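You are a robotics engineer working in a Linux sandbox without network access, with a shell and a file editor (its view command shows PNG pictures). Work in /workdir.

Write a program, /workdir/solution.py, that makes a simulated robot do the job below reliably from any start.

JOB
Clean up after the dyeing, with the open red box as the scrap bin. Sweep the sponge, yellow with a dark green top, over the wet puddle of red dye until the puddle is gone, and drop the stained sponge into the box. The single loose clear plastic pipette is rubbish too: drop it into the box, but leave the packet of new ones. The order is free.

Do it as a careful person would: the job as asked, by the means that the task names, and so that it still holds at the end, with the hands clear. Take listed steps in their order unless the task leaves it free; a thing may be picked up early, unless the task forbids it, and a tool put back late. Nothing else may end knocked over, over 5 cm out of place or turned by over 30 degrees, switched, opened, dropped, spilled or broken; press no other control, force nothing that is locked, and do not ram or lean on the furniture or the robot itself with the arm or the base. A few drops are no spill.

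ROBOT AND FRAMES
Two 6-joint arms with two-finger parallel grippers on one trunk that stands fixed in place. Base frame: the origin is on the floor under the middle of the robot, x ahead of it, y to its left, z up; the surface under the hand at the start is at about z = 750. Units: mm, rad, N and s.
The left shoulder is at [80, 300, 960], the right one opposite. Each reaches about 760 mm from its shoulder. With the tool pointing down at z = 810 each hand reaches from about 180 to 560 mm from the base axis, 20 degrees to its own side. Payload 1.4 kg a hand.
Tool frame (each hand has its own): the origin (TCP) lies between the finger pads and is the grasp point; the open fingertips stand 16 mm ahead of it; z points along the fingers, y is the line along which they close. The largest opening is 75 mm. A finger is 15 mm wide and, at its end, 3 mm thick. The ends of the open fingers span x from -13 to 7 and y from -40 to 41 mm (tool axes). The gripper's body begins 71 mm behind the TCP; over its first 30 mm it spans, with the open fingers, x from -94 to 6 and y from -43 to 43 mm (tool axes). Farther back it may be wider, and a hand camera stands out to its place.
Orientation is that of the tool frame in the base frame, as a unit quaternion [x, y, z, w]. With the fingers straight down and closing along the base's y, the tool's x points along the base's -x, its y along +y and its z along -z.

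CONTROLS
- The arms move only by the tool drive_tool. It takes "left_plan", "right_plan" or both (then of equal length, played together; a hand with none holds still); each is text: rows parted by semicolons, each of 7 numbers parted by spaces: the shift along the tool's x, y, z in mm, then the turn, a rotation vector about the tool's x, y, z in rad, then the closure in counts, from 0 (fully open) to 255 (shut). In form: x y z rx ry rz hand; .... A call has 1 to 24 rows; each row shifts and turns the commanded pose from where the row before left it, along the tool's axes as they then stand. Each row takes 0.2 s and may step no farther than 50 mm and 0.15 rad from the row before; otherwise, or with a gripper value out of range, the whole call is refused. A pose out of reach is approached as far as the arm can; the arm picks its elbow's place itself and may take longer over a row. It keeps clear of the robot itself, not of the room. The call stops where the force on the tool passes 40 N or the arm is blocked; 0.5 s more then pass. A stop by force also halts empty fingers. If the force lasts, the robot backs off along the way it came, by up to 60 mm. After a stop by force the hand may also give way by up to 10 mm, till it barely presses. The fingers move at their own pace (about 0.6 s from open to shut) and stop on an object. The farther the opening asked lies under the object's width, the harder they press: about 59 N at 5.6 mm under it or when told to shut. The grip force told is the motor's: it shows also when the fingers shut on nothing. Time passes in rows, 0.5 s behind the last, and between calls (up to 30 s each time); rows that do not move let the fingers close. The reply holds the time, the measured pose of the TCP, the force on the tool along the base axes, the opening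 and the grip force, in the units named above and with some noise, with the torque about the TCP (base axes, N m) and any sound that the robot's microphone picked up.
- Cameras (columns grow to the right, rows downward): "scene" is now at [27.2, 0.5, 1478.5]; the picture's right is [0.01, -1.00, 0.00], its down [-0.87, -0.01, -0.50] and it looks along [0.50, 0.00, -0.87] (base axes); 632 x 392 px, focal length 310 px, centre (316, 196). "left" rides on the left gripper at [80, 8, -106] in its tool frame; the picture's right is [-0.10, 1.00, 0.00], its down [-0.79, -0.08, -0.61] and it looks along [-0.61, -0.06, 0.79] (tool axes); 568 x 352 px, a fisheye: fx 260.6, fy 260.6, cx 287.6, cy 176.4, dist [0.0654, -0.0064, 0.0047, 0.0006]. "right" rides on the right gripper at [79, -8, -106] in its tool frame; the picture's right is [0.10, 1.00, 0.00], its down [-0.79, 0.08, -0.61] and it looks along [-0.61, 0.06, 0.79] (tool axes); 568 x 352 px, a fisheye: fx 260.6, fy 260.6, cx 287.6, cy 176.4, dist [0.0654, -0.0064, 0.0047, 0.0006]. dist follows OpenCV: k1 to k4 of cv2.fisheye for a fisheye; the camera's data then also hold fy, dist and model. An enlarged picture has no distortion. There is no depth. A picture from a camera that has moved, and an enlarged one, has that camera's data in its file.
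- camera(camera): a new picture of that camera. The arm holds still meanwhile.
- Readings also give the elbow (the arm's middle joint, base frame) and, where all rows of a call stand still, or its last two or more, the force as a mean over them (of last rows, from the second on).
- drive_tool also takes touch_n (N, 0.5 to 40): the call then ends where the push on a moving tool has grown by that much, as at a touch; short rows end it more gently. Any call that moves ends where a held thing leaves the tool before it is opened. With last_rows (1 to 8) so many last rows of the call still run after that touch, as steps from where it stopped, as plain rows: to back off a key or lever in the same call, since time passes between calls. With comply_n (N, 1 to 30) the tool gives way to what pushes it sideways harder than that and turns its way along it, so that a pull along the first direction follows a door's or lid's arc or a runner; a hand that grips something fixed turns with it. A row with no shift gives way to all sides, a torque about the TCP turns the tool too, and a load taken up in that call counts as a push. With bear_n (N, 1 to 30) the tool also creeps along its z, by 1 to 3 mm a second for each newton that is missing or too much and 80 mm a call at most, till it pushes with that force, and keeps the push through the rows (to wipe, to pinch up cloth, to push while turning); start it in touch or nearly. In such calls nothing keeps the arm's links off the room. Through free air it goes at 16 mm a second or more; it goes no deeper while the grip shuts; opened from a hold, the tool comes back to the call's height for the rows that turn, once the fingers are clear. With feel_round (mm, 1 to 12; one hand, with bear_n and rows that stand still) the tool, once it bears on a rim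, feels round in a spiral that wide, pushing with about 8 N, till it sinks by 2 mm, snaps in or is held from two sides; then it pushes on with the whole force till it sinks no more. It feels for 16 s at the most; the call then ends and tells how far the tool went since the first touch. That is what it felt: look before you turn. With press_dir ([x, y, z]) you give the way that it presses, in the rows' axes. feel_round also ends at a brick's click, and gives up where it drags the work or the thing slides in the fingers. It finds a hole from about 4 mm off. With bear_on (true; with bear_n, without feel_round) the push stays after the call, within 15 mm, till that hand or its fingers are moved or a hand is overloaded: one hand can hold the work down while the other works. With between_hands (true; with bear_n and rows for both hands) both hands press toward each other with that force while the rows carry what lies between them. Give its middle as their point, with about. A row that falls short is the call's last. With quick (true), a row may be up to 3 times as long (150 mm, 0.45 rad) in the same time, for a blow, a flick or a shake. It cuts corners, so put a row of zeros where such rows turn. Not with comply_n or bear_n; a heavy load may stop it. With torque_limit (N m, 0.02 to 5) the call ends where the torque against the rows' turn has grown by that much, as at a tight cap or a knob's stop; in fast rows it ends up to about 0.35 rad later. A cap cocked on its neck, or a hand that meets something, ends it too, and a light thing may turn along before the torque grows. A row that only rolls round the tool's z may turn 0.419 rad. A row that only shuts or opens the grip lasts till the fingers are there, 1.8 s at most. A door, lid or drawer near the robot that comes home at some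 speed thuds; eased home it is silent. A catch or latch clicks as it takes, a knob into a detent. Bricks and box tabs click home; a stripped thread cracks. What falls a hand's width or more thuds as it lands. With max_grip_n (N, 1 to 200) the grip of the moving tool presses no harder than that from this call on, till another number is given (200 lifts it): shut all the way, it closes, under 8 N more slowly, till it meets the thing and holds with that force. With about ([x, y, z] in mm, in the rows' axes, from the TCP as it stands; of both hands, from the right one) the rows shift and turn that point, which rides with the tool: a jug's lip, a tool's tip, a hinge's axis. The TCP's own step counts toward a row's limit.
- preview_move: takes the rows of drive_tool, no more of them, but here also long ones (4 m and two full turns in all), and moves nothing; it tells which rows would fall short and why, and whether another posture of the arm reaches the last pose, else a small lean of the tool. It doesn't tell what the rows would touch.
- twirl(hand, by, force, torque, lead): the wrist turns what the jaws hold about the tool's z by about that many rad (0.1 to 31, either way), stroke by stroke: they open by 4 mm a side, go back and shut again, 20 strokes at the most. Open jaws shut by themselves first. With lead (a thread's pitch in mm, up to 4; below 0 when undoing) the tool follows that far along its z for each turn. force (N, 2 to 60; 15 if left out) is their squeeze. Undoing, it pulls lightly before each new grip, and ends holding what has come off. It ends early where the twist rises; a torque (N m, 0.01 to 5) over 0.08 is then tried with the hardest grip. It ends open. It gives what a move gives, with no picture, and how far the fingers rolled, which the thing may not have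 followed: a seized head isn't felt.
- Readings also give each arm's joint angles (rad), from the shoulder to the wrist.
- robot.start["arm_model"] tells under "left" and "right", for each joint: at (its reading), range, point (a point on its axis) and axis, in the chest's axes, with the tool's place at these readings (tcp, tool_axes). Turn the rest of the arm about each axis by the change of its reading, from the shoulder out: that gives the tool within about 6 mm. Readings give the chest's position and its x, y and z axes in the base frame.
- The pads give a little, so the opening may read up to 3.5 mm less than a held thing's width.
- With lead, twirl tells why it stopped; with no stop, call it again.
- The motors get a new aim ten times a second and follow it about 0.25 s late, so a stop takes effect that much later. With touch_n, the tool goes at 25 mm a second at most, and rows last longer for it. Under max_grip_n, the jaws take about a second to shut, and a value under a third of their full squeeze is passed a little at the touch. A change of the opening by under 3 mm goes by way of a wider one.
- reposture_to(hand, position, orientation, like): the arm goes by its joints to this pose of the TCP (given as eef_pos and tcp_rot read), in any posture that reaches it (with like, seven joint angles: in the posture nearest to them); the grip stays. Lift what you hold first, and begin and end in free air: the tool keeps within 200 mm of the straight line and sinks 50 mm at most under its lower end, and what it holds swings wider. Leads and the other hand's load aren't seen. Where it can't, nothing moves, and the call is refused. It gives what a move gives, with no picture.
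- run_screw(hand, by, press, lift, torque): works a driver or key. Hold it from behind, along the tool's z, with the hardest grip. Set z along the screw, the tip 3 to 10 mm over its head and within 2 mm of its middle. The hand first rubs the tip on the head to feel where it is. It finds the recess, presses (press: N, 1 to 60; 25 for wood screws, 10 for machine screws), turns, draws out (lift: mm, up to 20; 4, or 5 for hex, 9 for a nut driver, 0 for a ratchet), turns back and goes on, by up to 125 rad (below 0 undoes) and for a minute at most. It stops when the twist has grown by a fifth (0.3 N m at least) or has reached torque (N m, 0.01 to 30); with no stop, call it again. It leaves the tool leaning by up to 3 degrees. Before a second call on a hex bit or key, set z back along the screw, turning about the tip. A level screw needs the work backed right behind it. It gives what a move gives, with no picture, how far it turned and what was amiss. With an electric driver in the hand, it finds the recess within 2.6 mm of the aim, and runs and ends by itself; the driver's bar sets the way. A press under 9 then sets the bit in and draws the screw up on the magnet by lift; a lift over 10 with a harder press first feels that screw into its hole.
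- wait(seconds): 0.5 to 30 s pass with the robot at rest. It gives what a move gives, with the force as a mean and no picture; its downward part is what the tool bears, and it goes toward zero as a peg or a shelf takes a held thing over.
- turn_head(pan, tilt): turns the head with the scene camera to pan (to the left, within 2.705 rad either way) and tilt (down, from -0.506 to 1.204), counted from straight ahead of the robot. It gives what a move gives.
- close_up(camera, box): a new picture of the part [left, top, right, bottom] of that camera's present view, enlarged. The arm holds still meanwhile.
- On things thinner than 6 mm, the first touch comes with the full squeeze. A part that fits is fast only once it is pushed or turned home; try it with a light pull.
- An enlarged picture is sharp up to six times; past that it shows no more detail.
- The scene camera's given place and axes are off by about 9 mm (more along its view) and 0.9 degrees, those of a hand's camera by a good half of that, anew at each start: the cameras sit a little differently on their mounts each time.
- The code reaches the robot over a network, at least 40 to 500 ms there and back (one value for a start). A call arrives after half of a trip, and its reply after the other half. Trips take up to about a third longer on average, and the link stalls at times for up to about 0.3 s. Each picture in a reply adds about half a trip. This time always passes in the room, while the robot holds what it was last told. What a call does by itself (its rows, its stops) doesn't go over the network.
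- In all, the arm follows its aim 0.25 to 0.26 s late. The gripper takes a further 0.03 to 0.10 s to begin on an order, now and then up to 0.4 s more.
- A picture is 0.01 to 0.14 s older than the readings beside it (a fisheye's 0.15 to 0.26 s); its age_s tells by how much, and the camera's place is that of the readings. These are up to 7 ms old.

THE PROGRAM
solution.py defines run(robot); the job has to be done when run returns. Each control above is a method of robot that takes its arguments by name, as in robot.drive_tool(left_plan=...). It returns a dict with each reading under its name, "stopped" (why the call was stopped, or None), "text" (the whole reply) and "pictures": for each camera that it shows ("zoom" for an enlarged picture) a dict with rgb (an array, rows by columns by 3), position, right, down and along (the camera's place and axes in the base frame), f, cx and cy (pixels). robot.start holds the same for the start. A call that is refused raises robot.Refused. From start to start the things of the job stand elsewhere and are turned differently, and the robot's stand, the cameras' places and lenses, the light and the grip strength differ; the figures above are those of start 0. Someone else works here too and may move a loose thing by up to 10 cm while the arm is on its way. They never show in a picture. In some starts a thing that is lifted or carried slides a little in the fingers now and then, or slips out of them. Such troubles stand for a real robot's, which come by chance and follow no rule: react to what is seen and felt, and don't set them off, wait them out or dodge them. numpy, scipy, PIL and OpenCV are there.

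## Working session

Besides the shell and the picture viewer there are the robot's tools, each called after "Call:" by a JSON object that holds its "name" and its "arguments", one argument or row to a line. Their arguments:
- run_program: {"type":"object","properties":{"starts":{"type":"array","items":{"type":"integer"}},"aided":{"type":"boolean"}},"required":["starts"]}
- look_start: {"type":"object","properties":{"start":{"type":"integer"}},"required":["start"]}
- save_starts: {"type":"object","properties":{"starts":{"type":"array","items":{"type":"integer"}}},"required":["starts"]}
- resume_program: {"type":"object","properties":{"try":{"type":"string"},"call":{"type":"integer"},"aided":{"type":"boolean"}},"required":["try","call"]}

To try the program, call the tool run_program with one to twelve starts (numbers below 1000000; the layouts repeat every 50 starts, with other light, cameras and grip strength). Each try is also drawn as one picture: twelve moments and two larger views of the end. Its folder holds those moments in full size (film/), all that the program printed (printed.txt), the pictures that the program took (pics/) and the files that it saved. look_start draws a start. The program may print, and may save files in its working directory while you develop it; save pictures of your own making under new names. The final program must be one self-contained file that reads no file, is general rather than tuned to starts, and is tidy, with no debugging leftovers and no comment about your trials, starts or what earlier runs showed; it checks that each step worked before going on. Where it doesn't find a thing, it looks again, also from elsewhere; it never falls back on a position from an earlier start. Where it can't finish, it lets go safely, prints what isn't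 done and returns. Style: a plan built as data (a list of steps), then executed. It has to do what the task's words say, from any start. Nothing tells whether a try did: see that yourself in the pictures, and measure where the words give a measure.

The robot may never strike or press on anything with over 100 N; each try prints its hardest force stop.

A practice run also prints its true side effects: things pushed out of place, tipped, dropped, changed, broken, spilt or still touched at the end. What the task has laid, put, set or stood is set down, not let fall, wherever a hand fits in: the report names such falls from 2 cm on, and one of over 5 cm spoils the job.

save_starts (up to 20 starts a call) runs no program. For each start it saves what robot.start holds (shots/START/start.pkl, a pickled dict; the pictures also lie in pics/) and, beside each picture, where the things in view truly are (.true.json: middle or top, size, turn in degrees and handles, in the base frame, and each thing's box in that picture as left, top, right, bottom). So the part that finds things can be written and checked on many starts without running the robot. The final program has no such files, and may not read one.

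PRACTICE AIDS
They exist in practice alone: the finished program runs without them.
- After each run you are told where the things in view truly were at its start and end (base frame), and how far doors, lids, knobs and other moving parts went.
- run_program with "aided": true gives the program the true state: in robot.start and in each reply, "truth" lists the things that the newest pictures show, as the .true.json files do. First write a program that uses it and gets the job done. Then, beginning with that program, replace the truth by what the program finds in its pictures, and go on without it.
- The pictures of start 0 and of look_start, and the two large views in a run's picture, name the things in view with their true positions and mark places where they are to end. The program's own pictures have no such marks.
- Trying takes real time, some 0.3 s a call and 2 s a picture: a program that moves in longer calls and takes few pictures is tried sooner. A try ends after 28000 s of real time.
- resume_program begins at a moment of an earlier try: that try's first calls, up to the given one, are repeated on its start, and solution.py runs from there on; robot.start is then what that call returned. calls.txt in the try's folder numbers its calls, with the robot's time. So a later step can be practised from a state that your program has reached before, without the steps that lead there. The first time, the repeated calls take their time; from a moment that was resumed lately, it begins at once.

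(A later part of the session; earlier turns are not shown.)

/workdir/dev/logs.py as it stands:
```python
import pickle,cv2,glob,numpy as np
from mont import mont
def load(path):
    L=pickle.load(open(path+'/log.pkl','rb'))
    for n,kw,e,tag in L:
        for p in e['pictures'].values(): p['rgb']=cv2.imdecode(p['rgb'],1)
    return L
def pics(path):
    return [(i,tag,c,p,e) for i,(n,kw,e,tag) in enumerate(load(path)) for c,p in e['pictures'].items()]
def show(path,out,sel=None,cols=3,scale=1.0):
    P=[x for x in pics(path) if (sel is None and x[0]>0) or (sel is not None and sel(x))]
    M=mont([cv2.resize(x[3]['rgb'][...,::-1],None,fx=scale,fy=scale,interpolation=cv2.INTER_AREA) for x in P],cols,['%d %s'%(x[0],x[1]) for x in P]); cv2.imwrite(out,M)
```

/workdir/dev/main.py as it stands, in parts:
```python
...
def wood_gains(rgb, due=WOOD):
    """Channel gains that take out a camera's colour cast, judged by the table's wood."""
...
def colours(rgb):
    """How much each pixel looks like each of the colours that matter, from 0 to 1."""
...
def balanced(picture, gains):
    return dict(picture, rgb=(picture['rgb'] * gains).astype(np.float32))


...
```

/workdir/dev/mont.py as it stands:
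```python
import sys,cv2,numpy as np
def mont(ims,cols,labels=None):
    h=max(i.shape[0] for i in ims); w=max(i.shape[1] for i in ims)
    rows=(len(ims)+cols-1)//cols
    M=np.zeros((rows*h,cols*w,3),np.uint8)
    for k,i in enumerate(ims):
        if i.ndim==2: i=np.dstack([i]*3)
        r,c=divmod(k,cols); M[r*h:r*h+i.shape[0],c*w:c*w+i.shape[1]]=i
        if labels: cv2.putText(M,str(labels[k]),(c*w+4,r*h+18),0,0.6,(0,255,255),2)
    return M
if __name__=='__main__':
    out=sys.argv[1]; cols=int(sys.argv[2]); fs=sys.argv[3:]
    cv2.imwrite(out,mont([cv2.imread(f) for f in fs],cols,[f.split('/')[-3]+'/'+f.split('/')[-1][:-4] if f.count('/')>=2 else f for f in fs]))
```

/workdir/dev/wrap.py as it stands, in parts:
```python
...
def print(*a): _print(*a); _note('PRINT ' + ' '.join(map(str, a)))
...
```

Call:
{"name": "run_program", "arguments": {
  "starts": [219,222,172,22,72,226,227,228],
  "aided": true
}}

```text
start 219: the program ran to its end; ended at 270 s after 163 calls; force stops 0; side effects: none; picture: runs/039_start219/film.png
truly, at the start (base frame, mm): sponge middle [421.0, -101.0, 766.0]; gift box middle [688.0, -218.0, 798.0], turned 170.0 degrees; pipette middle [544.0, 162.0, 758.0], turned 33.0 degrees; spice mould middle [475.0, 325.0, 760.0], turned -90.0 degrees; square glass middle [560.0, 251.0, 780.0], turned -93.0 degrees; place mat middle [527.0, 199.0, 751.0], turned -90.0 degrees; paper cup middle [592.0, 339.0, 796.0], turned 108.0 degrees; wooden wick holder middle [548.0, 185.0, 752.0], turned 38.0 degrees; long candle wick middle [632.0, 234.0, 757.0], turned -85.0 degrees; melting pot middle [538.0, 68.0, 773.0], turned -89.0 degrees; paper towel middle [471.0, 594.0, 751.0], its own corners [[362.0, 483.0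, 754.0], [578.0, 481.0, 753.0], [580.0, 706.0, 757.0], [364.0, 708.0, 754.0]], 100% lying open; paper towel middle [481.0, 605.0, 750.0], its own corners [[421.0, 462.0, 750.0], [627.0, 552.0, 750.0], [541.0, 749.0, 752.0], [335.0, 659.0, 748.0]], 100% lying open; short candle wick middle [730.0, -354.0, 756.0], turned 0.0 degrees; short candle wick middle [730.0, -380.0, 756.0], turned 3.0 degrees; short candle wick middle [730.0, -405.0, 756.0], turned 6.0 degrees; leaf mould middle [758.0, 315.0, 755.0], turned -50.0 degrees
truly, at the end (base frame, mm): sponge middle [709.0, -197.0, 803.0]; gift box middle [688.0, -218.0, 799.0], turned 170.0 degrees; pipette middle [687.0, -213.0, 759.0], turned 33.0 degrees; spice mould middle [475.0, 326.0, 760.0], turned -90.0 degrees; paper towel middle [471.0, 594.0, 751.0], its own corners [[362.0, 483.0, 754.0], [578.0, 481.0, 753.0], [580.0, 706.0, 757.0], [364.0, 708.0, 754.0]], 100% lying open; paper towel middle [481.0, 605.0, 750.0], its own corners [[421.0, 462.0, 750.0], [627.0, 552.0, 750.0], [541.0, 749.0, 752.0], [335.0, 659.0, 748.0]], 100% lying open; paper cup middle [592.0, 339.0, 796.0], turned 108.0 degrees; fragrance bottle cap middle [617.0, 404.0, 806.0], turned -98.0 degrees; fragrance bottle middle [617.0, 404.0, 780.0], turned -98.0 degrees; square glass middle [560.0, 251.0, 780.0], turned -92.0 degrees; place mat middle [528.0, 200.0, 751.0], turned -90.0 degrees; wooden wick holder middle [555.0, 186.0, 752.0], turned 41.0 degrees; long candle wick middle [633.0, 235.0, 757.0], turned -85.0 degrees
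find the box: done
drop the pipette into the box: done
wipe up the puddle: done
drop the sponge into the box: done
let go and move the hands clear: done

start 222: the program ran to its end; ended at 577 s after 322 calls; force stops 0; side effects: none; picture: runs/039_start222/film.png
truly, at the start (base frame, mm): sponge middle [577.0, -32.0, 766.0]; gift box middle [758.0, -71.0, 798.0], turned 66.0 degrees; pipette middle [594.0, 262.0, 758.0], turned 33.0 degrees; spice mould middle [525.0, 425.0, 760.0], turned -90.0 degrees; place mat middle [577.0, 299.0, 751.0], turned -90.0 degrees; wooden wick holder middle [598.0, 285.0, 752.0], turned 38.0 degrees; square glass middle [610.0, 351.0, 780.0], turned -93.0 degrees; melting pot middle [588.0, 168.0, 773.0], turned -89.0 degrees; paper cup middle [642.0, 439.0, 796.0], turned 108.0 degrees; short candle wick middle [780.0, -305.0, 756.0], turned 6.0 degrees; short candle wick middle [780.0, -280.0, 756.0], turned 3.0 degrees; short candle wick middle [780.0, -254.0, 756.0], turned 0.0 degrees; candle tin middle [750.0, -480.0, 773.0], turned -90.0 degrees; wooden wick holder middle [790.0, -365.0, 751.0], turned -2.0 degrees; taper candle middle [813.0, 247.0, 962.0], turned -90.0 degrees; wooden wick holder middle [790.0, -395.0, 751.0], turned 5.0 degrees
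truly, at the end (base frame, mm): sponge middle [780.0, -74.0, 789.0]; gift box middle [758.0, -71.0, 798.0], turned 66.0 degrees; spice mould middle [527.0, 422.0, 760.0], turned -90.0 degrees; place mat middle [580.0, 297.0, 751.0], turned -90.0 degrees; square glass middle [612.0, 349.0, 780.0], turned -92.0 degrees; paper cup middle [644.0, 437.0, 796.0], turned 109.0 degrees; paper towel middle [521.0, 694.0, 751.0], its own corners [[412.0, 583.0, 754.0], [628.0, 581.0, 753.0], [630.0, 806.0, 757.0], [414.0, 808.0, 754.0]], 100% lying open; wooden wick holder middle [602.0, 283.0, 752.0], turned 39.0 degrees; paper towel middle [531.0, 705.0, 750.0], its own corners [[471.0, 562.0, 750.0], [677.0, 652.0, 750.0], [591.0, 849.0, 752.0], [385.0, 759.0, 748.0]], 100% lying open; fragrance bottle cap middle [668.0, 502.0, 806.0], turned -97.0 degrees; fragrance bottle middle [668.0, 502.0, 780.0], turned -97.0 degrees
wipe up the puddle: the hand does not come to rest over the sponge
find the box: done
drop the pipette into the box: done
wipe up the puddle: done
drop the sponge into the box: done
let go and move the hands clear: done

start 172: the program ran to its end; ended at 635 s after 310 calls; force stops 0; side effects: none; picture: runs/039_start172/film.png
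truly, at the start (base frame, mm): sponge middle [577.0, -32.0, 766.0]; gift box middle [758.0, -71.0, 798.0], turned 66.0 degrees; pipette middle [594.0, 262.0, 758.0], turned 33.0 degrees; spice mould middle [525.0, 425.0, 760.0], turned -90.0 degrees; place mat middle [577.0, 299.0, 751.0], turned -90.0 degrees; wooden wick holder middle [598.0, 285.0, 752.0], turned 38.0 degrees; square glass middle [610.0, 351.0, 780.0], turned -93.0 degrees; melting pot middle [588.0, 168.0, 773.0], turned -89.0 degrees; paper cup middle [642.0, 439.0, 796.0], turned 108.0 degrees; long candle wick middle [682.0, 334.0, 757.0], turned -85.0 degrees; short candle wick middle [780.0, -305.0, 756.0], turned 6.0 degrees; short candle wick middle [780.0, -280.0, 756.0], turned 3.0 degrees; short candle wick middle [780.0, -254.0, 756.0], turned 0.0 degrees; candle tin middle [750.0, -480.0, 773.0], turned -90.0 degrees; wooden wick holder middle [790.0, -365.0, 751.0], turned -2.0 degrees; taper candle middle [813.0, 247.0, 962.0], turned -90.0 degrees
truly, at the end (base frame, mm): sponge middle [778.0, -68.0, 798.0]; gift box middle [761.0, -70.0, 798.0], turned 65.0 degrees; spice mould middle [526.0, 422.0, 760.0], turned -90.0 degrees; place mat middle [580.0, 297.0, 751.0], turned -90.0 degrees; square glass middle [612.0, 348.0, 780.0], turned -92.0 degrees; paper cup middle [643.0, 437.0, 796.0], turned 109.0 degrees; paper towel middle [521.0, 694.0, 751.0], its own corners [[412.0, 583.0, 754.0], [628.0, 581.0, 753.0], [630.0, 806.0, 757.0], [414.0, 808.0, 754.0]], 100% lying open; wooden wick holder middle [601.0, 283.0, 752.0], turned 39.0 degrees; paper towel middle [531.0, 705.0, 750.0], its own corners [[471.0, 562.0, 750.0], [677.0, 652.0, 750.0], [591.0, 849.0,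 752.0], [385.0, 759.0, 748.0]], 100% lying open; fragrance bottle cap middle [668.0, 502.0, 806.0], turned -97.0 degrees; fragrance bottle middle [668.0, 502.0, 780.0], turned -97.0 degrees
wipe up the puddle: the hand does not come to rest over the sponge
find the box: done
drop the pipette into the box: done
wipe up the puddle: done
drop the sponge into the box: done
let go and move the hands clear: done

start 22: the program ran to its end; ended at 487 s after 292 calls; force stops 0; side effects: none; picture: runs/039_start22/film.png
truly, at the start (base frame, mm): sponge middle [577.0, -32.0, 766.0]; gift box middle [758.0, -71.0, 798.0], turned 66.0 degrees; pipette middle [594.0, 262.0, 758.0], turned 33.0 degrees; spice mould middle [525.0, 425.0, 760.0], turned -90.0 degrees; place mat middle [577.0, 299.0, 751.0], turned -90.0 degrees; wooden wick holder middle [598.0, 285.0, 752.0], turned 38.0 degrees; square glass middle [610.0, 351.0, 780.0], turned -93.0 degrees; melting pot middle [588.0, 168.0, 773.0], turned -89.0 degrees; paper cup middle [642.0, 439.0, 796.0], turned 108.0 degrees; long candle wick middle [682.0, 334.0, 757.0], turned -85.0 degrees; short candle wick middle [780.0, -305.0, 756.0], turned 6.0 degrees; short candle wick middle [780.0, -280.0, 756.0], turned 3.0 degrees; short candle wick middle [780.0, -254.0, 756.0], turned 0.0 degrees; candle tin middle [750.0, -480.0, 773.0], turned -90.0 degrees; wooden wick holder middle [790.0, -365.0, 751.0], turned -2.0 degrees; taper candle middle [813.0, 247.0, 962.0], turned -90.0 degrees
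truly, at the end (base frame, mm): sponge middle [800.0, -77.0, 789.0]; gift box middle [758.0, -71.0, 798.0], turned 66.0 degrees; spice mould middle [526.0, 423.0, 760.0], turned -90.0 degrees; place mat middle [580.0, 298.0, 751.0], turned -90.0 degrees; square glass middle [612.0, 349.0, 780.0], turned -92.0 degrees; paper cup middle [643.0, 438.0, 796.0], turned 108.0 degrees; paper towel middle [521.0, 694.0, 751.0], its own corners [[412.0, 583.0, 754.0], [628.0, 581.0, 753.0], [630.0, 806.0, 757.0], [414.0, 808.0, 754.0]], 100% lying open; wooden wick holder middle [601.0, 283.0, 752.0], turned 39.0 degrees; paper towel middle [531.0, 705.0, 750.0], its own corners [[471.0, 562.0, 750.0], [677.0, 652.0, 750.0], [591.0, 849.0, 752.0], [385.0, 759.0, 748.0]], 100% lying open; fragrance bottle cap middle [668.0, 503.0, 806.0], turned -98.0 degrees; fragrance bottle middle [668.0, 503.0, 780.0], turned -98.0 degrees
find the box: done
drop the pipette into the box: done
wipe up the puddle: done
drop the sponge into the box: done
let go and move the hands clear: done

start 72: the program ran to its end; ended at 444 s after 256 calls; force stops 0; side effects: none; picture: runs/039_start72/film.png
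truly, at the start (base frame, mm): sponge middle [577.0, -32.0, 766.0]; gift box middle [758.0, -71.0, 798.0], turned 66.0 degrees; pipette middle [594.0, 262.0, 758.0], turned 33.0 degrees; spice mould middle [525.0, 425.0, 760.0], turned -90.0 degrees; place mat middle [577.0, 299.0, 751.0], turned -90.0 degrees; wooden wick holder middle [598.0, 285.0, 752.0], turned 38.0 degrees; square glass middle [610.0, 351.0, 780.0], turned -93.0 degrees; melting pot middle [588.0, 168.0, 773.0], turned -89.0 degrees; paper cup middle [642.0, 439.0, 796.0], turned 108.0 degrees; long candle wick middle [682.0, 334.0, 757.0], turned -85.0 degrees; short candle wick middle [780.0, -305.0, 756.0], turned 6.0 degrees; short candle wick middle [780.0, -280.0, 756.0], turned 3.0 degrees; short candle wick middle [780.0, -254.0, 756.0], turned 0.0 degrees; candle tin middle [750.0, -480.0, 773.0], turned -90.0 degrees; wooden wick holder middle [790.0, -365.0, 751.0], turned -2.0 degrees; taper candle middle [813.0, 247.0, 962.0], turned -90.0 degrees
truly, at the end (base frame, mm): sponge middle [763.0, -51.0, 775.0]; gift box middle [756.0, -70.0, 798.0], turned 66.0 degrees; spice mould middle [526.0, 423.0, 760.0], turned -90.0 degrees; place mat middle [580.0, 297.0, 751.0], turned -90.0 degrees; square glass middle [612.0, 349.0, 780.0], turned -92.0 degrees; paper cup middle [643.0, 437.0, 796.0], turned 108.0 degrees; paper towel middle [521.0, 694.0, 751.0], its own corners [[412.0, 583.0, 754.0], [628.0, 581.0, 753.0], [630.0, 806.0, 757.0], [414.0, 808.0, 754.0]], 100% lying open; wooden wick holder middle [601.0, 283.0, 752.0], turned 39.0 degrees; paper towel middle [531.0, 705.0, 750.0], its own corners [[471.0, 562.0, 750.0], [677.0, 652.0, 750.0], [591.0, 849.0,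 752.0], [385.0, 759.0, 748.0]], 100% lying open; fragrance bottle cap middle [668.0, 502.0, 806.0], turned -98.0 degrees; fragrance bottle middle [668.0, 502.0, 780.0], turned -98.0 degrees
drop the sponge into the box: the sponge lies outside the box
drop the sponge into the box: the sponge is out of reach
drop the sponge into the box: the sponge is out of reach
drop the sponge into the box: the sponge is out of reach
drop the sponge into the box: the sponge is out of reach
drop the sponge into the box: the sponge is out of reach
find the box: done
drop the pipette into the box: done
wipe up the puddle: done
drop the sponge into the box: NOT DONE
let go and move the hands clear: done

start 226: the program ran to its end; ended at 334 s after 175 calls; force stops 0; side effects: none; picture: runs/039_start226/film.png
truly, at the start (base frame, mm): sponge middle [455.0, -109.0, 766.0]; gift box middle [659.0, -69.0, 798.0], turned 127.0 degrees; pipette middle [544.0, 212.0, 758.0], turned 33.0 degrees; spice mould middle [475.0, 375.0, 760.0], turned -90.0 degrees; place mat middle [527.0, 249.0, 751.0], turned -90.0 degrees; square glass middle [560.0, 301.0, 780.0], turned -93.0 degrees; wooden wick holder middle [548.0, 235.0, 752.0], turned 38.0 degrees; paper cup middle [592.0, 389.0, 796.0], turned 108.0 degrees; melting pot middle [538.0, 118.0, 773.0], turned -89.0 degrees; long candle wick middle [632.0, 284.0, 757.0], turned -85.0 degrees; short candle wick middle [730.0, -304.0, 756.0], turned 0.0 degrees; short candle wick middle [730.0, -330.0, 756.0], turned 3.0 degrees; short candle wick middle [730.0, -355.0, 756.0], turned 6.0 degrees; paper towel middle [471.0, 644.0, 751.0], its own corners [[362.0, 533.0, 754.0], [578.0, 531.0, 753.0],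 [580.0, 756.0, 757.0], [364.0, 758.0, 754.0]], 100% lying open; taper candle middle [763.0, 197.0, 962.0], turned -90.0 degrees; wooden wick holder middle [740.0, -415.0, 751.0], turned -2.0 degrees
truly, at the end (base frame, mm): sponge middle [674.0, -68.0, 777.0]; gift box middle [659.0, -70.0, 798.0], turned 127.0 degrees; pipette middle [664.0, -76.0, 760.0], turned -6.0 degrees; spice mould middle [477.0, 370.0, 760.0], turned -90.0 degrees; paper towel middle [471.0, 644.0, 751.0], its own corners [[362.0, 533.0, 754.0], [578.0, 531.0, 753.0], [580.0, 756.0, 757.0], [364.0, 758.0, 754.0]], 100% lying open; paper towel middle [481.0, 655.0, 750.0], its own corners [[421.0, 512.0, 750.0], [627.0, 602.0, 750.0], [541.0, 799.0, 752.0], [335.0, 709.0, 748.0]], 100% lying open; paper cup middle [594.0, 385.0, 796.0], turned 108.0 degrees; square glass middle [562.0, 297.0, 780.0], turned -92.0 degrees; fragrance bottle cap middle [618.0, 450.0, 806.0], turned -97.0 degrees; place mat middle [530.0, 245.0, 751.0], turned -90.0 degrees; fragrance bottle middle [618.0, 450.0, 780.0], turned -97.0 degrees; wooden wick holder middle [552.0, 231.0, 752.0], turned 39.0 degrees; long candle wick middle [635.0, 280.0, 757.0], turned -84.0 degrees
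drop the pipette into the box: the pipette is not where it was
find the box: done
drop the pipette into the box: done
wipe up the puddle: done
drop the sponge into the box: done
let go and move the hands clear: done

start 227: the program ran to its end; ended at 291 s after 144 calls; force stops 0; side effects: none; picture: runs/039_start227/film.png
truly, at the start (base frame, mm): sponge middle [422.0, -87.0, 766.0]; gift box middle [578.0, -112.0, 798.0], turned -95.0 degrees; pipette middle [494.0, 212.0, 758.0], turned 33.0 degrees; spice mould middle [425.0, 375.0, 760.0], turned -90.0 degrees; square glass middle [510.0, 301.0, 780.0], turned -93.0 degrees; place mat middle [477.0, 249.0, 751.0], turned -90.0 degrees; wooden wick holder middle [498.0, 235.0, 752.0], turned 38.0 degrees; paper cup middle [542.0, 389.0, 796.0], turned 108.0 degrees; long candle wick middle [582.0, 284.0, 757.0], turned -85.0 degrees; melting pot middle [488.0, 118.0, 773.0], turned -89.0 degrees; short candle wick middle [680.0, -304.0, 756.0], turned 0.0 degrees; short candle wick middle [680.0, -330.0, 756.0], turned 3.0 degrees; short candle wick middle [680.0, -355.0, 756.0], turned 6.0 degrees; taper candle middle [713.0, 197.0, 962.0], turned -90.0 degrees; wooden wick holder middle [690.0, -415.0, 751.0], turned -2.0 degrees; leaf mould middle [708.0, 365.0, 755.0], turned -50.0 degrees
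truly, at the end (base frame, mm): sponge middle [590.0, -113.0, 777.0]; gift box middle [578.0, -112.0, 798.0], turned -95.0 degrees; pipette middle [581.0, -116.0, 761.0], turned -51.0 degrees; spice mould middle [426.0, 371.0, 760.0], turned -90.0 degrees; paper towel middle [421.0, 644.0, 751.0], its own corners [[312.0, 533.0, 754.0], [528.0, 531.0, 753.0], [530.0, 756.0, 757.0], [314.0, 758.0, 754.0]], 100% lying open; paper cup middle [543.0, 386.0, 796.0], turned 108.0 degrees; paper towel middle [431.0, 655.0, 750.0], its own corners [[371.0, 512.0, 750.0], [577.0, 602.0, 750.0], [491.0, 799.0, 752.0], [285.0, 709.0, 748.0]], 100% lying open; fragrance bottle cap middle [568.0, 451.0, 806.0], turned -98.0 degrees; square glass middle [511.0, 298.0, 780.0], turned -92.0 degrees; fragrance bottle middle [568.0, 451.0, 780.0], turned -98.0 degrees; place mat middle [479.0, 246.0, 751.0], turned -90.0 degrees; wooden wick holder middle [500.0, 232.0, 752.0], turned 39.0 degrees; long candle wick middle [584.0, 282.0, 757.0], turned -84.0 degrees; candle tin middle [650.0, -530.0, 773.0], turned -90.0 degrees; candle tin middle [645.0, -620.0, 773.0], turned -90.0 degrees; melting pot middle [491.0, 114.0, 773.0], turned -89.0 degrees
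find the box: done
drop the pipette into the box: done
wipe up the puddle: done
drop the sponge into the box: done
let go and move the hands clear: done

start 228: the program ran to its end; ended at 281 s after 167 calls; force stops 0; side effects: none; picture: runs/039_start228/film.png
truly, at the start (base frame, mm): sponge middle [341.0, -100.0, 766.0]; gift box middle [634.0, -104.0, 798.0], turned -165.0 degrees; pipette middle [494.0, 212.0, 758.0], turned 33.0 degrees; spice mould middle [425.0, 375.0, 760.0], turned -90.0 degrees; square glass middle [510.0, 301.0, 780.0], turned -93.0 degrees; place mat middle [477.0, 249.0, 751.0], turned -90.0 degrees; wooden wick holder middle [498.0, 235.0, 752.0], turned 38.0 degrees; paper cup middle [542.0, 389.0, 796.0], turned 108.0 degrees; long candle wick middle [582.0, 284.0, 757.0], turned -85.0 degrees; melting pot middle [488.0, 118.0, 773.0], turned -89.0 degrees; fragrance bottle middle [567.0, 454.0, 780.0], turned -98.0 degrees; short candle wick middle [680.0, -304.0, 756.0], turned 0.0 degrees; short candle wick middle [680.0, -330.0, 756.0], turned 3.0 degrees; short candle wick middle [680.0, -355.0, 756.0], turned 6.0 degrees; taper candle middle [713.0, 197.0, 962.0], turned -90.0 degrees; wooden wick holder middle [690.0, -415.0, 751.0], turned -2.0 degrees
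truly, at the end (base frame, mm): sponge middle [642.0, -97.0, 778.0]; gift box middle [634.0, -104.0, 798.0], turned -165.0 degrees; pipette middle [641.0, -102.0, 761.0], turned -33.0 degrees; spice mould middle [425.0, 375.0, 760.0], turned -91.0 degrees; paper cup middle [542.0, 389.0, 796.0], turned 108.0 degrees; paper towel middle [421.0, 644.0, 751.0], its own corners [[312.0, 533.0, 754.0], [528.0, 531.0, 753.0], [530.0, 756.0, 757.0], [314.0, 758.0, 754.0]], 100% lying open; square glass middle [510.0, 301.0, 780.0], turned -93.0 degrees; fragrance bottle cap middle [567.0, 454.0, 806.0], turned -98.0 degrees; paper towel middle [431.0, 655.0, 750.0], its own corners [[371.0, 512.0, 750.0], [577.0, 602.0, 750.0], [491.0, 799.0, 752.0], [285.0, 709.0, 748.0]], 100% lying open; place mat middle [477.0, 250.0, 751.0], turned -90.0 degrees; fragrance bottle middle [567.0, 454.0, 780.0], turned -98.0 degrees; wooden wick holder middle [498.0, 235.0, 752.0], turned 38.0 degrees; long candle wick middle [582.0, 284.0, 757.0], turned -85.0 degrees; candle tin middle [650.0, -530.0, 773.0], turned -90.0 degrees; melting pot middle [488.0, 120.0, 773.0], turned -89.0 degrees; short candle wick middle [680.0, -355.0, 756.0], turned 6.0 degrees
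find the box: done
drop the pipette into the box: done
wipe up the puddle: done
drop the sponge into the box: done
let go and move the hands clear: done
```

```bash
cd /workdir/dev && python3 ev.py 039; tail -32 ../runs/039_start72/trace.txt; echo; grep -n -A70 'find_puddle' ../runs/039_start222/trace.txt | cut -c1-150 | head -110
```

```text
039_start22 stain 0.012 0.012 | gaps 30 28 28 | 44:pip[ 6 -1 -5]@set_down 73:pip[ 3 10  0]@grip 153:spo[  8 -14   0]@straddle 169:spo[9 0 0]@grip 178:spo[-3  2 -9]@set_down 179:spo[  0  -2 -11]@set_down | swings 0 relay 2
039_start72 stain 0.008 0.007 | gaps 30 28 28 | 62:pip[5 9 1]@grip 121:spo[7 0 1]@grip 135:spo[ 2 -3 -8]@set_down | the sponge lies outside the box the sponge is out of reach the sponge is out of reach the sponge is out of reach the sponge is out of reach the sponge is out of reach NOT DONE swings 0 relay 2
039_start172 stain 0.048 0.007 0.008 | gaps 29 25 24 | 84:pip[14 -1  0]@grip 90:gif[5 0 0]@lower_in | the hand does not come to rest over the sponge swings 0 relay 1
039_start219 stain 0.058 0.010 0.010 | gaps 31 25 25 | | swings 0 relay 0
039_start222 stain 0.053 0.008 0.007 | gaps 20 17 17 | 196:spo[-6 -5  7]@straddle 199:spo[-2  0  8]@straddle 316:pip[-14   3   0]@drop_in_ | the hand does not come to rest over the sponge swings 0 relay 1
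039_start226 stain 0.007 0.004 | gaps 34 29 27 | 21:pip[  2 -29   0]@straddle 50:pip[-8 13  0]@pick_pip | the pipette is not where it was swings 1 relay 0
039_start227 stain 0.007 0.007 | gaps 33 26 26 | | swings 0 relay 0
039_start228 stain 0.045 0.017 0.019 | gaps 33 28 26 | 32:pip[ 5 -6  1]@grip | swings 0 relay 0
248 t431 sponge_grasp None
248 t431 TAKER left None
248 t431 PRINT drop the sponge into the box: the sponge is out of reach
249 t431 find_box [773.5 -63.  798.5] yaw 69 s 0.801 
250 t431 find_sponge [838.  -53.9 795. ] yaw 83 s 0.651 [60. 32. 90.]
250 t431 sponge_grasp None
250 t431 sponge_grasp None
250 t431 TAKER left None
250 t431 PRINT drop the sponge into the box: the sponge is out of reach
251 t431 find_box [773.5 -62.9 798.5] yaw 69 s 0.800 
252 t431 find_sponge [838.6 -53.9 795. ] yaw 83 s 0.648 [60. 32. 90.]
252 t431 sponge_grasp None
252 t431 sponge_grasp None
252 t431 TAKER left None
252 t431 PRINT drop the sponge into the box: the sponge is out of reach
253 t431 find_box [773.5 -63.  798.5] yaw 69 s 0.801 
254 t431 find_sponge [838.  -54.1 795. ] yaw 83 s 0.651 [60. 32. 90.]
254 t431 sponge_grasp None
254 t431 sponge_grasp None
254 t431 TAKER left None
254 t431 PRINT drop the sponge into the box: the sponge is out of reach
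255 t431 find_box [773.2 -63.3 798.5] yaw 69 s 0.799 
256 t431 find_sponge [838. -54. 795.] yaw 83 s 0.651 [60. 32. 90.]
256 t431 sponge_grasp None
256 t431 sponge_grasp None
256 t431 TAKER left None
256 t431 PRINT drop the sponge into the box: the sponge is out of reach
256 t431 PRINT find the box: done
256 t431 PRINT drop the pipette into the box: done
256 t431 PRINT wipe up the puddle: done
256 t431 PRINT drop the sponge into the box: NOT DONE
256 t431 PRINT let go and move the hands clear: done

47:88 t153 find_puddle [ 541.  -175.5  750. ] yaw 0 s 1256.000 33.9
48-89 t153 find_box [762.2 -65.9 798.5] yaw 67 s 0.844 
49-90 t153 find_sponge [578.  -27.1 766. ] yaw 124 s 0.933 [90. 60. 32.]
50-90 t153 sponge_grasp [572. -18. 769.] ypr[-56.  36.   0.] cost 16 along 0
51-90 t153 sponge_grasp [571. -23. 771.] ypr[-56.  21.  15.] cost 56 along 0
52-90 t153 TAKER left [572. -18. 769.] ypr[-56.  36.   0.] cost 46 along 0
53-96 t184 find_sponge [590.6 -63.9 766. ] yaw 117 s 0.922 [90. 60. 32.]
54-100 t193 find_box [762.3 -65.9 798.5] yaw 67 s 0.847 
55-101 t193 find_sponge [578.  -27.3 766. ] yaw 124 s 0.932 [90. 60. 32.]
56-101 t193 sponge_grasp [572. -18. 769.] ypr[-56.  36.   0.] cost 16 along 0
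57-101 t193 sponge_grasp [571. -23. 771.] ypr[-56.  21.  15.] cost 56 along 0
58-101 t193 TAKER left [572. -18. 769.] ypr[-56.  36.   0.] cost 46 along 0
59-106 t204 find_sponge [590.  -63.5 766. ] yaw 115 s 0.913 [90. 60. 32.]
60-106 t204 sponge_grasp [584. -54. 769.] ypr[-65.  36.   9.] cost 50 along 0
61-113 t214 find_sponge [592.5 -66.1 766. ] yaw 116 s 0.903 [90. 60. 32.]
62-113 t214 gauge_sponge [579.9 -45.3 777. ] yaw 116 s 0.903 [90. 60. 32.]
63-113 t214 sponge_grasp [574. -36. 780.] ypr[-64.  36.   6.] cost 31 along 0
64-117 t220 find_sponge [586.7 -60.1 766. ] yaw 119 s 0.926 [90. 60. 32.]
65-117 t220 gauge_sponge [580.7 -39.8 779.1] yaw 119 s 0.926 [90. 60. 32.]
66-117 t220 sponge_grasp [575. -30. 782.] ypr[-61.  36.   3.] cost 28 along 0
67-120 t223 find_sponge [587.1 -61.3 766. ] yaw 117 s 0.895 [90. 60. 32.]
68-120 t223 gauge_sponge [580.5 -40.9 776.7] yaw 117 s 0.895 [90. 60. 32.]
69-120 t223 sponge_grasp [575. -31. 779.] ypr[-63.  36.   3.] cost 28 along 0
70-123 t227 find_sponge [590.5 -65.5 766. ] yaw 116 s 0.815 [90. 60. 32.]
71-123 t227 gauge_sponge [598.3 -76.6 761.1] yaw 116 s 0.815 [90. 60. 32.]
72-123 t227 sponge_grasp [591. -68. 764.] ypr[-64.  36.  15.] cost 68 along 0
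73-131 t239 find_sponge [589.  -61.4 766. ] yaw 118 s 0.937 [90. 60. 32.]
74-131 t239 gauge_sponge [578.5 -43.9 778.4] yaw 118 s 0.937 [90. 60. 32.]
75-131 t239 sponge_grasp [572. -35. 781.] ypr[-62.  36.   6.] cost 33 along 0
76-137 t248 find_sponge [590.6 -61.2 766. ] yaw 118 s 0.922 [90. 60. 32.]
77-137 t248 gauge_sponge [579.4 -39.  779.6] yaw 118 s 0.922 [90. 60. 32.]
78-137 t248 sponge_grasp [573. -30. 782.] ypr[-62.  36.   6.] cost 27 along 0
79-141 t253 find_sponge [588.6 -63.6 766. ] yaw 115 s 0.893 [90. 60. 32.]
80-141 t253 gauge_sponge [579.3 -40.3 778. ] yaw 115 s 0.893 [90. 60. 32.]
81-141 t253 sponge_grasp [573. -31. 781.] ypr[-65.  36.   6.] cost 30 along 0
82-145 t258 find_sponge [593.2 -61.6 766. ] yaw 121 s 0.833 [90. 60. 32.]
83-145 t258 gauge_sponge [588.  -59.4 767.8] yaw 121 s 0.833 [90. 60. 32.]
84-145 t258 sponge_grasp [581. -51. 770.] ypr[-59.  36.   6.] cost 38 along 0
85-148 t262 find_sponge [589.2 -63.1 766. ] yaw 117 s 0.921 [90. 60. 32.]
86-148 t262 gauge_sponge [579.  -43.5 778.4] yaw 117 s 0.921 [90. 60. 32.]
87-148 t262 sponge_grasp [573. -34. 781.] ypr[-63.  36.   3.] cost 30 along 0
88-151 t267 find_sponge [590.9 -62.5 766. ] yaw 117 s 0.914 [90. 60. 32.]
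89-151 t267 gauge_sponge [580.5 -40.1 779.1] yaw 117 s 0.914 [90. 60. 32.]
90-151 t267 sponge_grasp [575. -31. 782.] ypr[-63.  36.   3.] cost 27 along 0
91-155 t272 find_sponge [588.4 -62.6 766. ] yaw 116 s 0.898 [90. 60. 32.]
92-155 t272 gauge_sponge [581.6 -42.2 776.3] yaw 116 s 0.898 [90. 60. 32.]
93-155 t272 sponge_grasp [576. -33. 779.] ypr[-64.  36.   3.] cost 28 along 0
94-159 t277 find_sponge [591.5 -60.5 766. ] yaw 124 s 0.821 [90. 60. 32.]
95-159 t277 gauge_sponge [596.  -72.7 761.2] yaw 124 s 0.821 [90. 60. 32.]
96-159 t277 PRINT wipe up the puddle: the hand does not come to rest over the sponge
97-163 t286 find_box [ 774.  -102.1  798.5] yaw 67 s 0.843 
98-164 t286 find_sponge [590.3 -63.6 766. ] yaw 124 s 0.934 [90. 60. 32.]
99-164 t286 sponge_grasp [583. -56. 769.] ypr[-56.  36.   9.] cost 38 along 0
100-164 t286 sponge_grasp [584. -59. 771.] ypr[-56.  21.  12.] cost 49 along 0
101-164 t286 TAKER right [584. -59. 771.] ypr[-56.  21.  12.] cost 49 along 0
102-170 t298 find_sponge [583.9 -28.4 766. ] yaw 124 s 0.927 [90. 60. 32.]
103-173 t305 find_box [ 774.3 -102.5  798.5] yaw 67 s 0.843 
104-174 t305 find_sponge [590.3 -63.7 766. ] yaw 125 s 0.934 [90. 60. 32.]
105-174 t305 sponge_grasp [582. -56. 769.] ypr[-55.  36.   9.] cost 38 along 0
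106-174 t305 sponge_grasp [584. -59. 771.] ypr[-55.  21.  12.] cost 49 along 0
107-174 t305 TAKER right [584. -59. 771.] ypr[-55.  21.  12.] cost 49 along 0
108-180 t317 find_sponge [584.5 -30.2 766. ] yaw 124 s 0.935 [90. 60. 32.]
109-180 t317 sponge_grasp [577. -26. 771.] ypr[-56.  21.  15.] cost 61 along 0
110-183 t321 find_sponge [582.3 -27.6 766. ] yaw 124 s 0.964 [90. 60. 32.]
111-183 t321 gauge_sponge [575.1 -16.7 778.5] yaw 124 s 0.964 [90. 60. 32.]
112-183 t321 sponge_grasp [568. -12. 783.] ypr[-56.  21.  15.] cost 60 along 0
113-186 t326 find_sponge [584.7 -30.2 766. ] yaw 124 s 0.943 [90. 60. 32.]
114-186 t326 gauge_sponge [577.  -17.8 779.2] yaw 124 s 0.943 [90. 60. 32.]
115-186 t326 sponge_grasp [569. -14. 784.] ypr[-56.  21.  18.] cost 66 along 0
116-190 t330 find_sponge [583.2 -33.5 766. ] yaw 123 s 0.926 [90. 60. 32.]
117-190 t330 gauge_sponge [584.1 -26.7 769.9] yaw 123 s 0.926 [90. 60. 32.]
```

```bash
cd /workdir/dev && cat t_show.py; grep -n 'find_sponge\|LET GO\|truth\|find_box' ../runs/039_start72/trace.txt | sed -n '20,60p' | cut -c1-160; python3 - <<'EOF'
from logs import *
L=load('../runs/039_start72')
for i in range(240,250): print(i,L[i][0],L[i][1] if L[i][0]!='drive_tool' else '',L[i][3])
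EOF
```

```text
import sys
from logs import *
from main import *
L=load('../runs/'+sys.argv[1]); g=wood_gains(L[0][2]['pictures']['scene']['rgb']); print(g)
V=[]
for j in map(int,sys.argv[2:]):
    for c,p in L[j][2]['pictures'].items():
        im=p['rgb']; s=480/im.shape[0]; V.append(cv2.resize(im,None,fx=s,fy=s)[:480,:,::-1]); print(j,c,im.shape,(im[...,0]>=250).mean())
cv2.imwrite('../out/m.png',np.hstack(V))
66:114 t200 find_sponge [584.9 -65.3 766. ] yaw 118 s 0.874 [90. 60. 32.]
69:119 t205 find_sponge [592.8 -63.3 766. ] yaw 122 s 0.841 [90. 60. 32.]
73:126 t220 find_box [ 778.8 -100.2  798.5] yaw 68 s 0.869 
75:136 t237 LET GO sponge at [511. -78. 786.] gap 27.0 planned pts [522. -78. 773.]
76:138 t237    truth sponge [532.0, -61.0, 768.0] gift box [758.0, -71.0, 798.0]
77:145 t250 find_box [779.1 -99.9 798.5] yaw 69 s 0.868 
78:146 t250 find_sponge [541.7 -90.3 766. ] yaw -4 s 0.972 [90. 60. 32.]
82:152 t260 find_sponge [535.8 -52.9 766. ] yaw -3 s 0.970 [90. 60. 32.]
83:156 t268 find_box [ 778.5 -100.   798.5] yaw 68 s 0.868 
84:157 t268 find_sponge [541.7 -90.6 766. ] yaw -4 s 0.972 [90. 60. 32.]
88:162 t277 find_sponge [536.8 -55.1 766. ] yaw -3 s 0.973 [90. 60. 32.]
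90:167 t284 find_sponge [533.3 -52.2 766. ] yaw -4 s 0.986 [90. 60. 32.]
93:170 t287 find_sponge [533.3 -51.  766. ] yaw -5 s 0.986 [90. 60. 32.]
96:174 t292 find_sponge [531.4 -53.1 766. ] yaw -5 s 0.964 [90. 60. 32.]
100:180 t305 find_box [788.6 -57.8 798.5] yaw -10 s 0.603 
101:182 t309 find_box [774.1 -64.7 798.5] yaw 68 s 0.863 
104:208 t360 find_box [775.7 -64.5 798.5] yaw 68 s 0.893 
108:236 t416 find_box [775.5 -65.3 798.5] yaw 67 s 0.806 
109:238 t419 find_box [775.1 -64.1 798.5] yaw 67 s 0.729 
110:238 t419 LET GO sponge at [750. -76. 886.] gap 25.7 planned pts [761. -77. 884.]
111:240 t419    truth sponge [766.0, -84.0, 875.0] gift box [758.0, -71.0, 798.0]
112:246 t431 find_sponge [838.6 -53.9 795. ] yaw 83 s 0.651 [60. 32. 90.]
114:247 t431 find_box [773.6 -63.2 798.5] yaw 69 s 0.798 
115:248 t431 find_sponge [838.  -53.9 795. ] yaw 83 s 0.651 [60. 32. 90.]
120:249 t431 find_box [773.5 -63.  798.5] yaw 69 s 0.801 
121:250 t431 find_sponge [838.  -53.9 795. ] yaw 83 s 0.651 [60. 32. 90.]
126:251 t431 find_box [773.5 -62.9 798.5] yaw 69 s 0.800 
127:252 t431 find_sponge [838.6 -53.9 795. ] yaw 83 s 0.648 [60. 32. 90.]
132:253 t431 find_box [773.5 -63.  798.5] yaw 69 s 0.801 
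133:254 t431 find_sponge [838.  -54.1 795. ] yaw 83 s 0.651 [60. 32. 90.]
138:255 t431 find_box [773.2 -63.3 798.5] yaw 69 s 0.799 
139:256 t431 find_sponge [838. -54. 795.] yaw 83 s 0.651 [60. 32. 90.]
240 camera {'camera': 'scene'} drop_in_box
241 drive_tool  drop_in_box
242 wait {'seconds': 1.0} drop_in_box
243 drive_tool  drop_in_box
244 drive_tool  drop_in_box
245 drive_tool  clear_view
246 close_up {'camera': 'scene', 'box': [271, 133, 446, 277]} loose_sponge/view
247 close_up {'camera': 'scene', 'box': [266, 114, 461, 277]} take_sponge/pick_sponge/straddle_sponge/close_in/locate_box/search/view
248 close_up {'camera': 'scene', 'box': [271, 133, 446, 277]} take_sponge/pick_sponge/straddle_sponge/close_in/search/loose_sponge/view
249 close_up {'camera': 'scene', 'box': [266, 114, 461, 277]} take_sponge/pick_sponge/straddle_sponge/close_in/locate_box/search/view
```

```bash
cd /workdir/dev && python3 t_show.py 039_start72 246 247
```

```text
[1.        1.03125   1.0426087]
246 zoom (392, 632, 3) 0.0022644342547145442
247 zoom (392, 632, 3) 0.0025268018599845002
```

View /workdir/out/m.png

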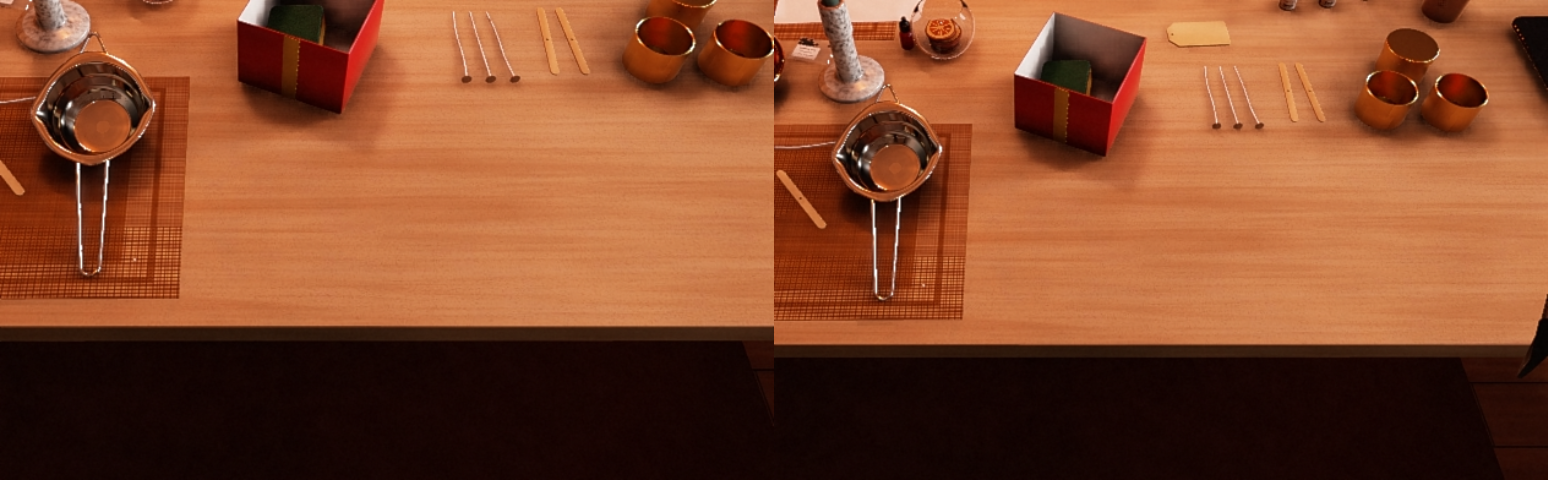

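```bash
cd /workdir/dev && cat t_sp5.py; python3 t_show.py 039_start222 120 123; python3 - <<'EOF'
from logs import *
L=load('../runs/039_start222')
for i in range(113,126):
    e=L[i][2]; T={t['name']:t['centre'] for t in e.get('truth',[])}
    print(i,L[i][0],np.round(e['left_eef_pos'],1),e['left_contact_force'],T.get('sponge'))
EOF
```

```text
import sys
from logs import *
from main import *
L=load('../runs/'+sys.argv[1]); tr=open('../runs/'+sys.argv[1]+'/trace.txt').read().splitlines()
a,b=int(sys.argv[2]),int(sys.argv[3])
for i in range(a,b):
    n,kw,e,tag=L[i]
    for l in tr:
        if int(l.split()[0])==i and ('gauge' in l or 'sponge_grasp' in l or 'find_sponge' in l): print('     ',l.split(' ',2)[2][:62])
    if 'right_eef_pos' not in e: continue
    s={t['name']:t for t in e.get('truth',[])}.get('sponge',{})
    R=Rotation.from_quat(e['right_tcp_rot']).as_matrix()
    ypr=np.round(Rotation.from_matrix(R@FINGERS_DOWN).as_euler('ZXY',degrees=True)[[0,2,1]]*[1,-1,1]).astype(int)
    print(i,'tip',np.round(np.array(e['right_eef_pos'])+R@TIP,1),ypr,'gap',e['right_finger_gap'],'F',np.round(e['right_contact_force']).astype(int),s.get('centre'),s.get('top_z'))
[1.         1.01958621 1.04210526]
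120 left (352, 568, 3) 9.002880921895007e-05
123 left (352, 568, 3) 0.026198383482714468Traceback (most recent call last):
  File "<stdin>", line 5, in <module>
KeyError: 'left_eef_pos'
```

View /workdir/out/m.png

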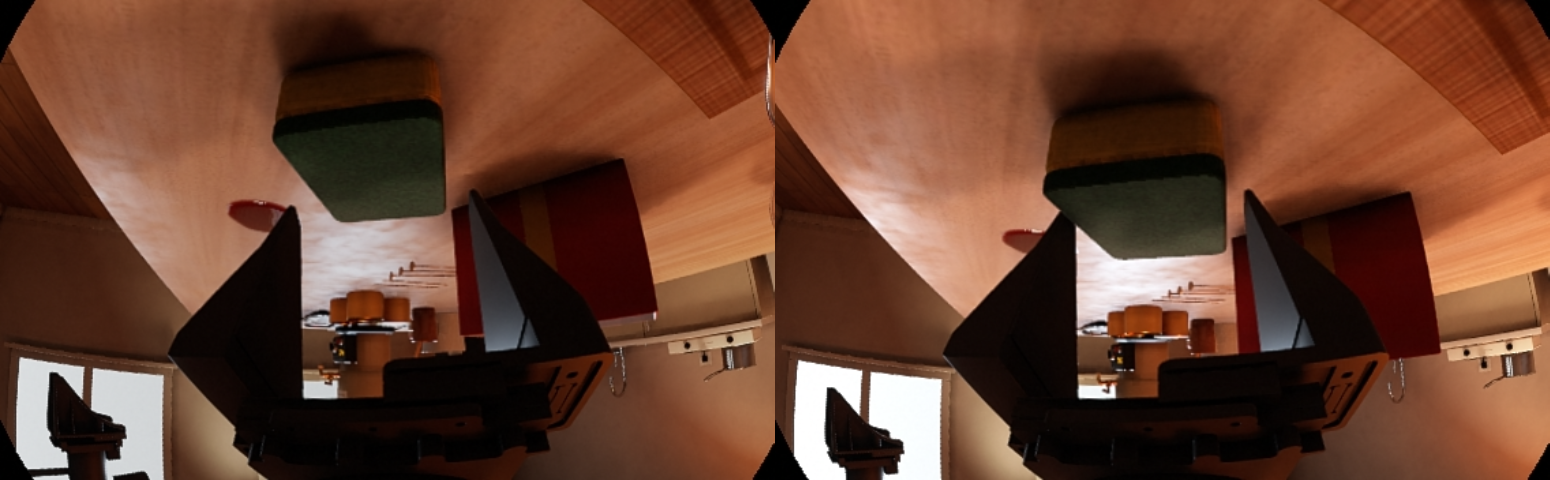

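```bash
cd /workdir/dev && cat > t_sheen.py <<'EOF'
import sys
from logs import *
from main import *
L=load('../runs/'+sys.argv[1]); side=sys.argv[2]
g=wood_gains(L[0][2]['pictures'][side]['rgb']); print(g)
V=[]
for j in map(int,sys.argv[3:]):
    P=balanced(L[j][2]['pictures'][side],g); c=colours(P['rgb'])
    a=P['rgb'][20:240,150:400].clip(0,255); m=np.dstack([c['yellow'],c['green'],c['hand']])[20:240,150:400]*255
    V.append(cv2.resize(np.vstack([a,m]).astype(np.uint8)[...,::-1],None,fx=2,fy=2))
    if j==int(sys.argv[4]):
        for y in range(120,195,8): print(y,[tuple(P['rgb'][y,x].astype(int).tolist()) for x in (225,250,280,310,322,338)])
cv2.imwrite('../out/m.png',np.hstack(V))
EOF
python3 t_sheen.py 039_start222 left 120 123 145
```

```text
[1.    1.21  1.364]
120 [(35, 15, 2), (4, 2, 0), (3, 6, 1), (3, 4, 1), (5, 7, 2), (117, 70, 46)]
128 [(5, 7, 2), (3, 6, 1), (6, 8, 2), (8, 10, 2), (11, 12, 4), (139, 91, 66)]
136 [(12, 14, 5), (33, 41, 30), (33, 39, 27), (35, 42, 31), (35, 43, 30), (154, 107, 84)]
144 [(36, 43, 30), (32, 39, 27), (44, 54, 40), (39, 45, 32), (34, 41, 28), (170, 123, 99)]
152 [(39, 45, 35), (39, 48, 35), (41, 49, 35), (41, 48, 36), (41, 48, 36), (182, 135, 110)]
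160 [(39, 44, 34), (53, 61, 49), (46, 54, 42), (45, 50, 39), (41, 48, 35), (162, 118, 100)]
168 [(81, 83, 80), (61, 70, 55), (53, 60, 47), (58, 66, 53), (66, 75, 61), (124, 89, 77)]
176 [(224, 239, 259), (70, 77, 65), (60, 66, 53), (75, 87, 70), (79, 90, 73), (32, 6, 4)]
184 [(229, 249, 275), (84, 90, 77), (84, 93, 77), (77, 83, 69), (78, 82, 66), (43, 4, 4)]
192 [(235, 258, 289), (251, 301, 345), (246, 291, 334), (221, 219, 230), (215, 200, 201), (56, 3, 1)]
```

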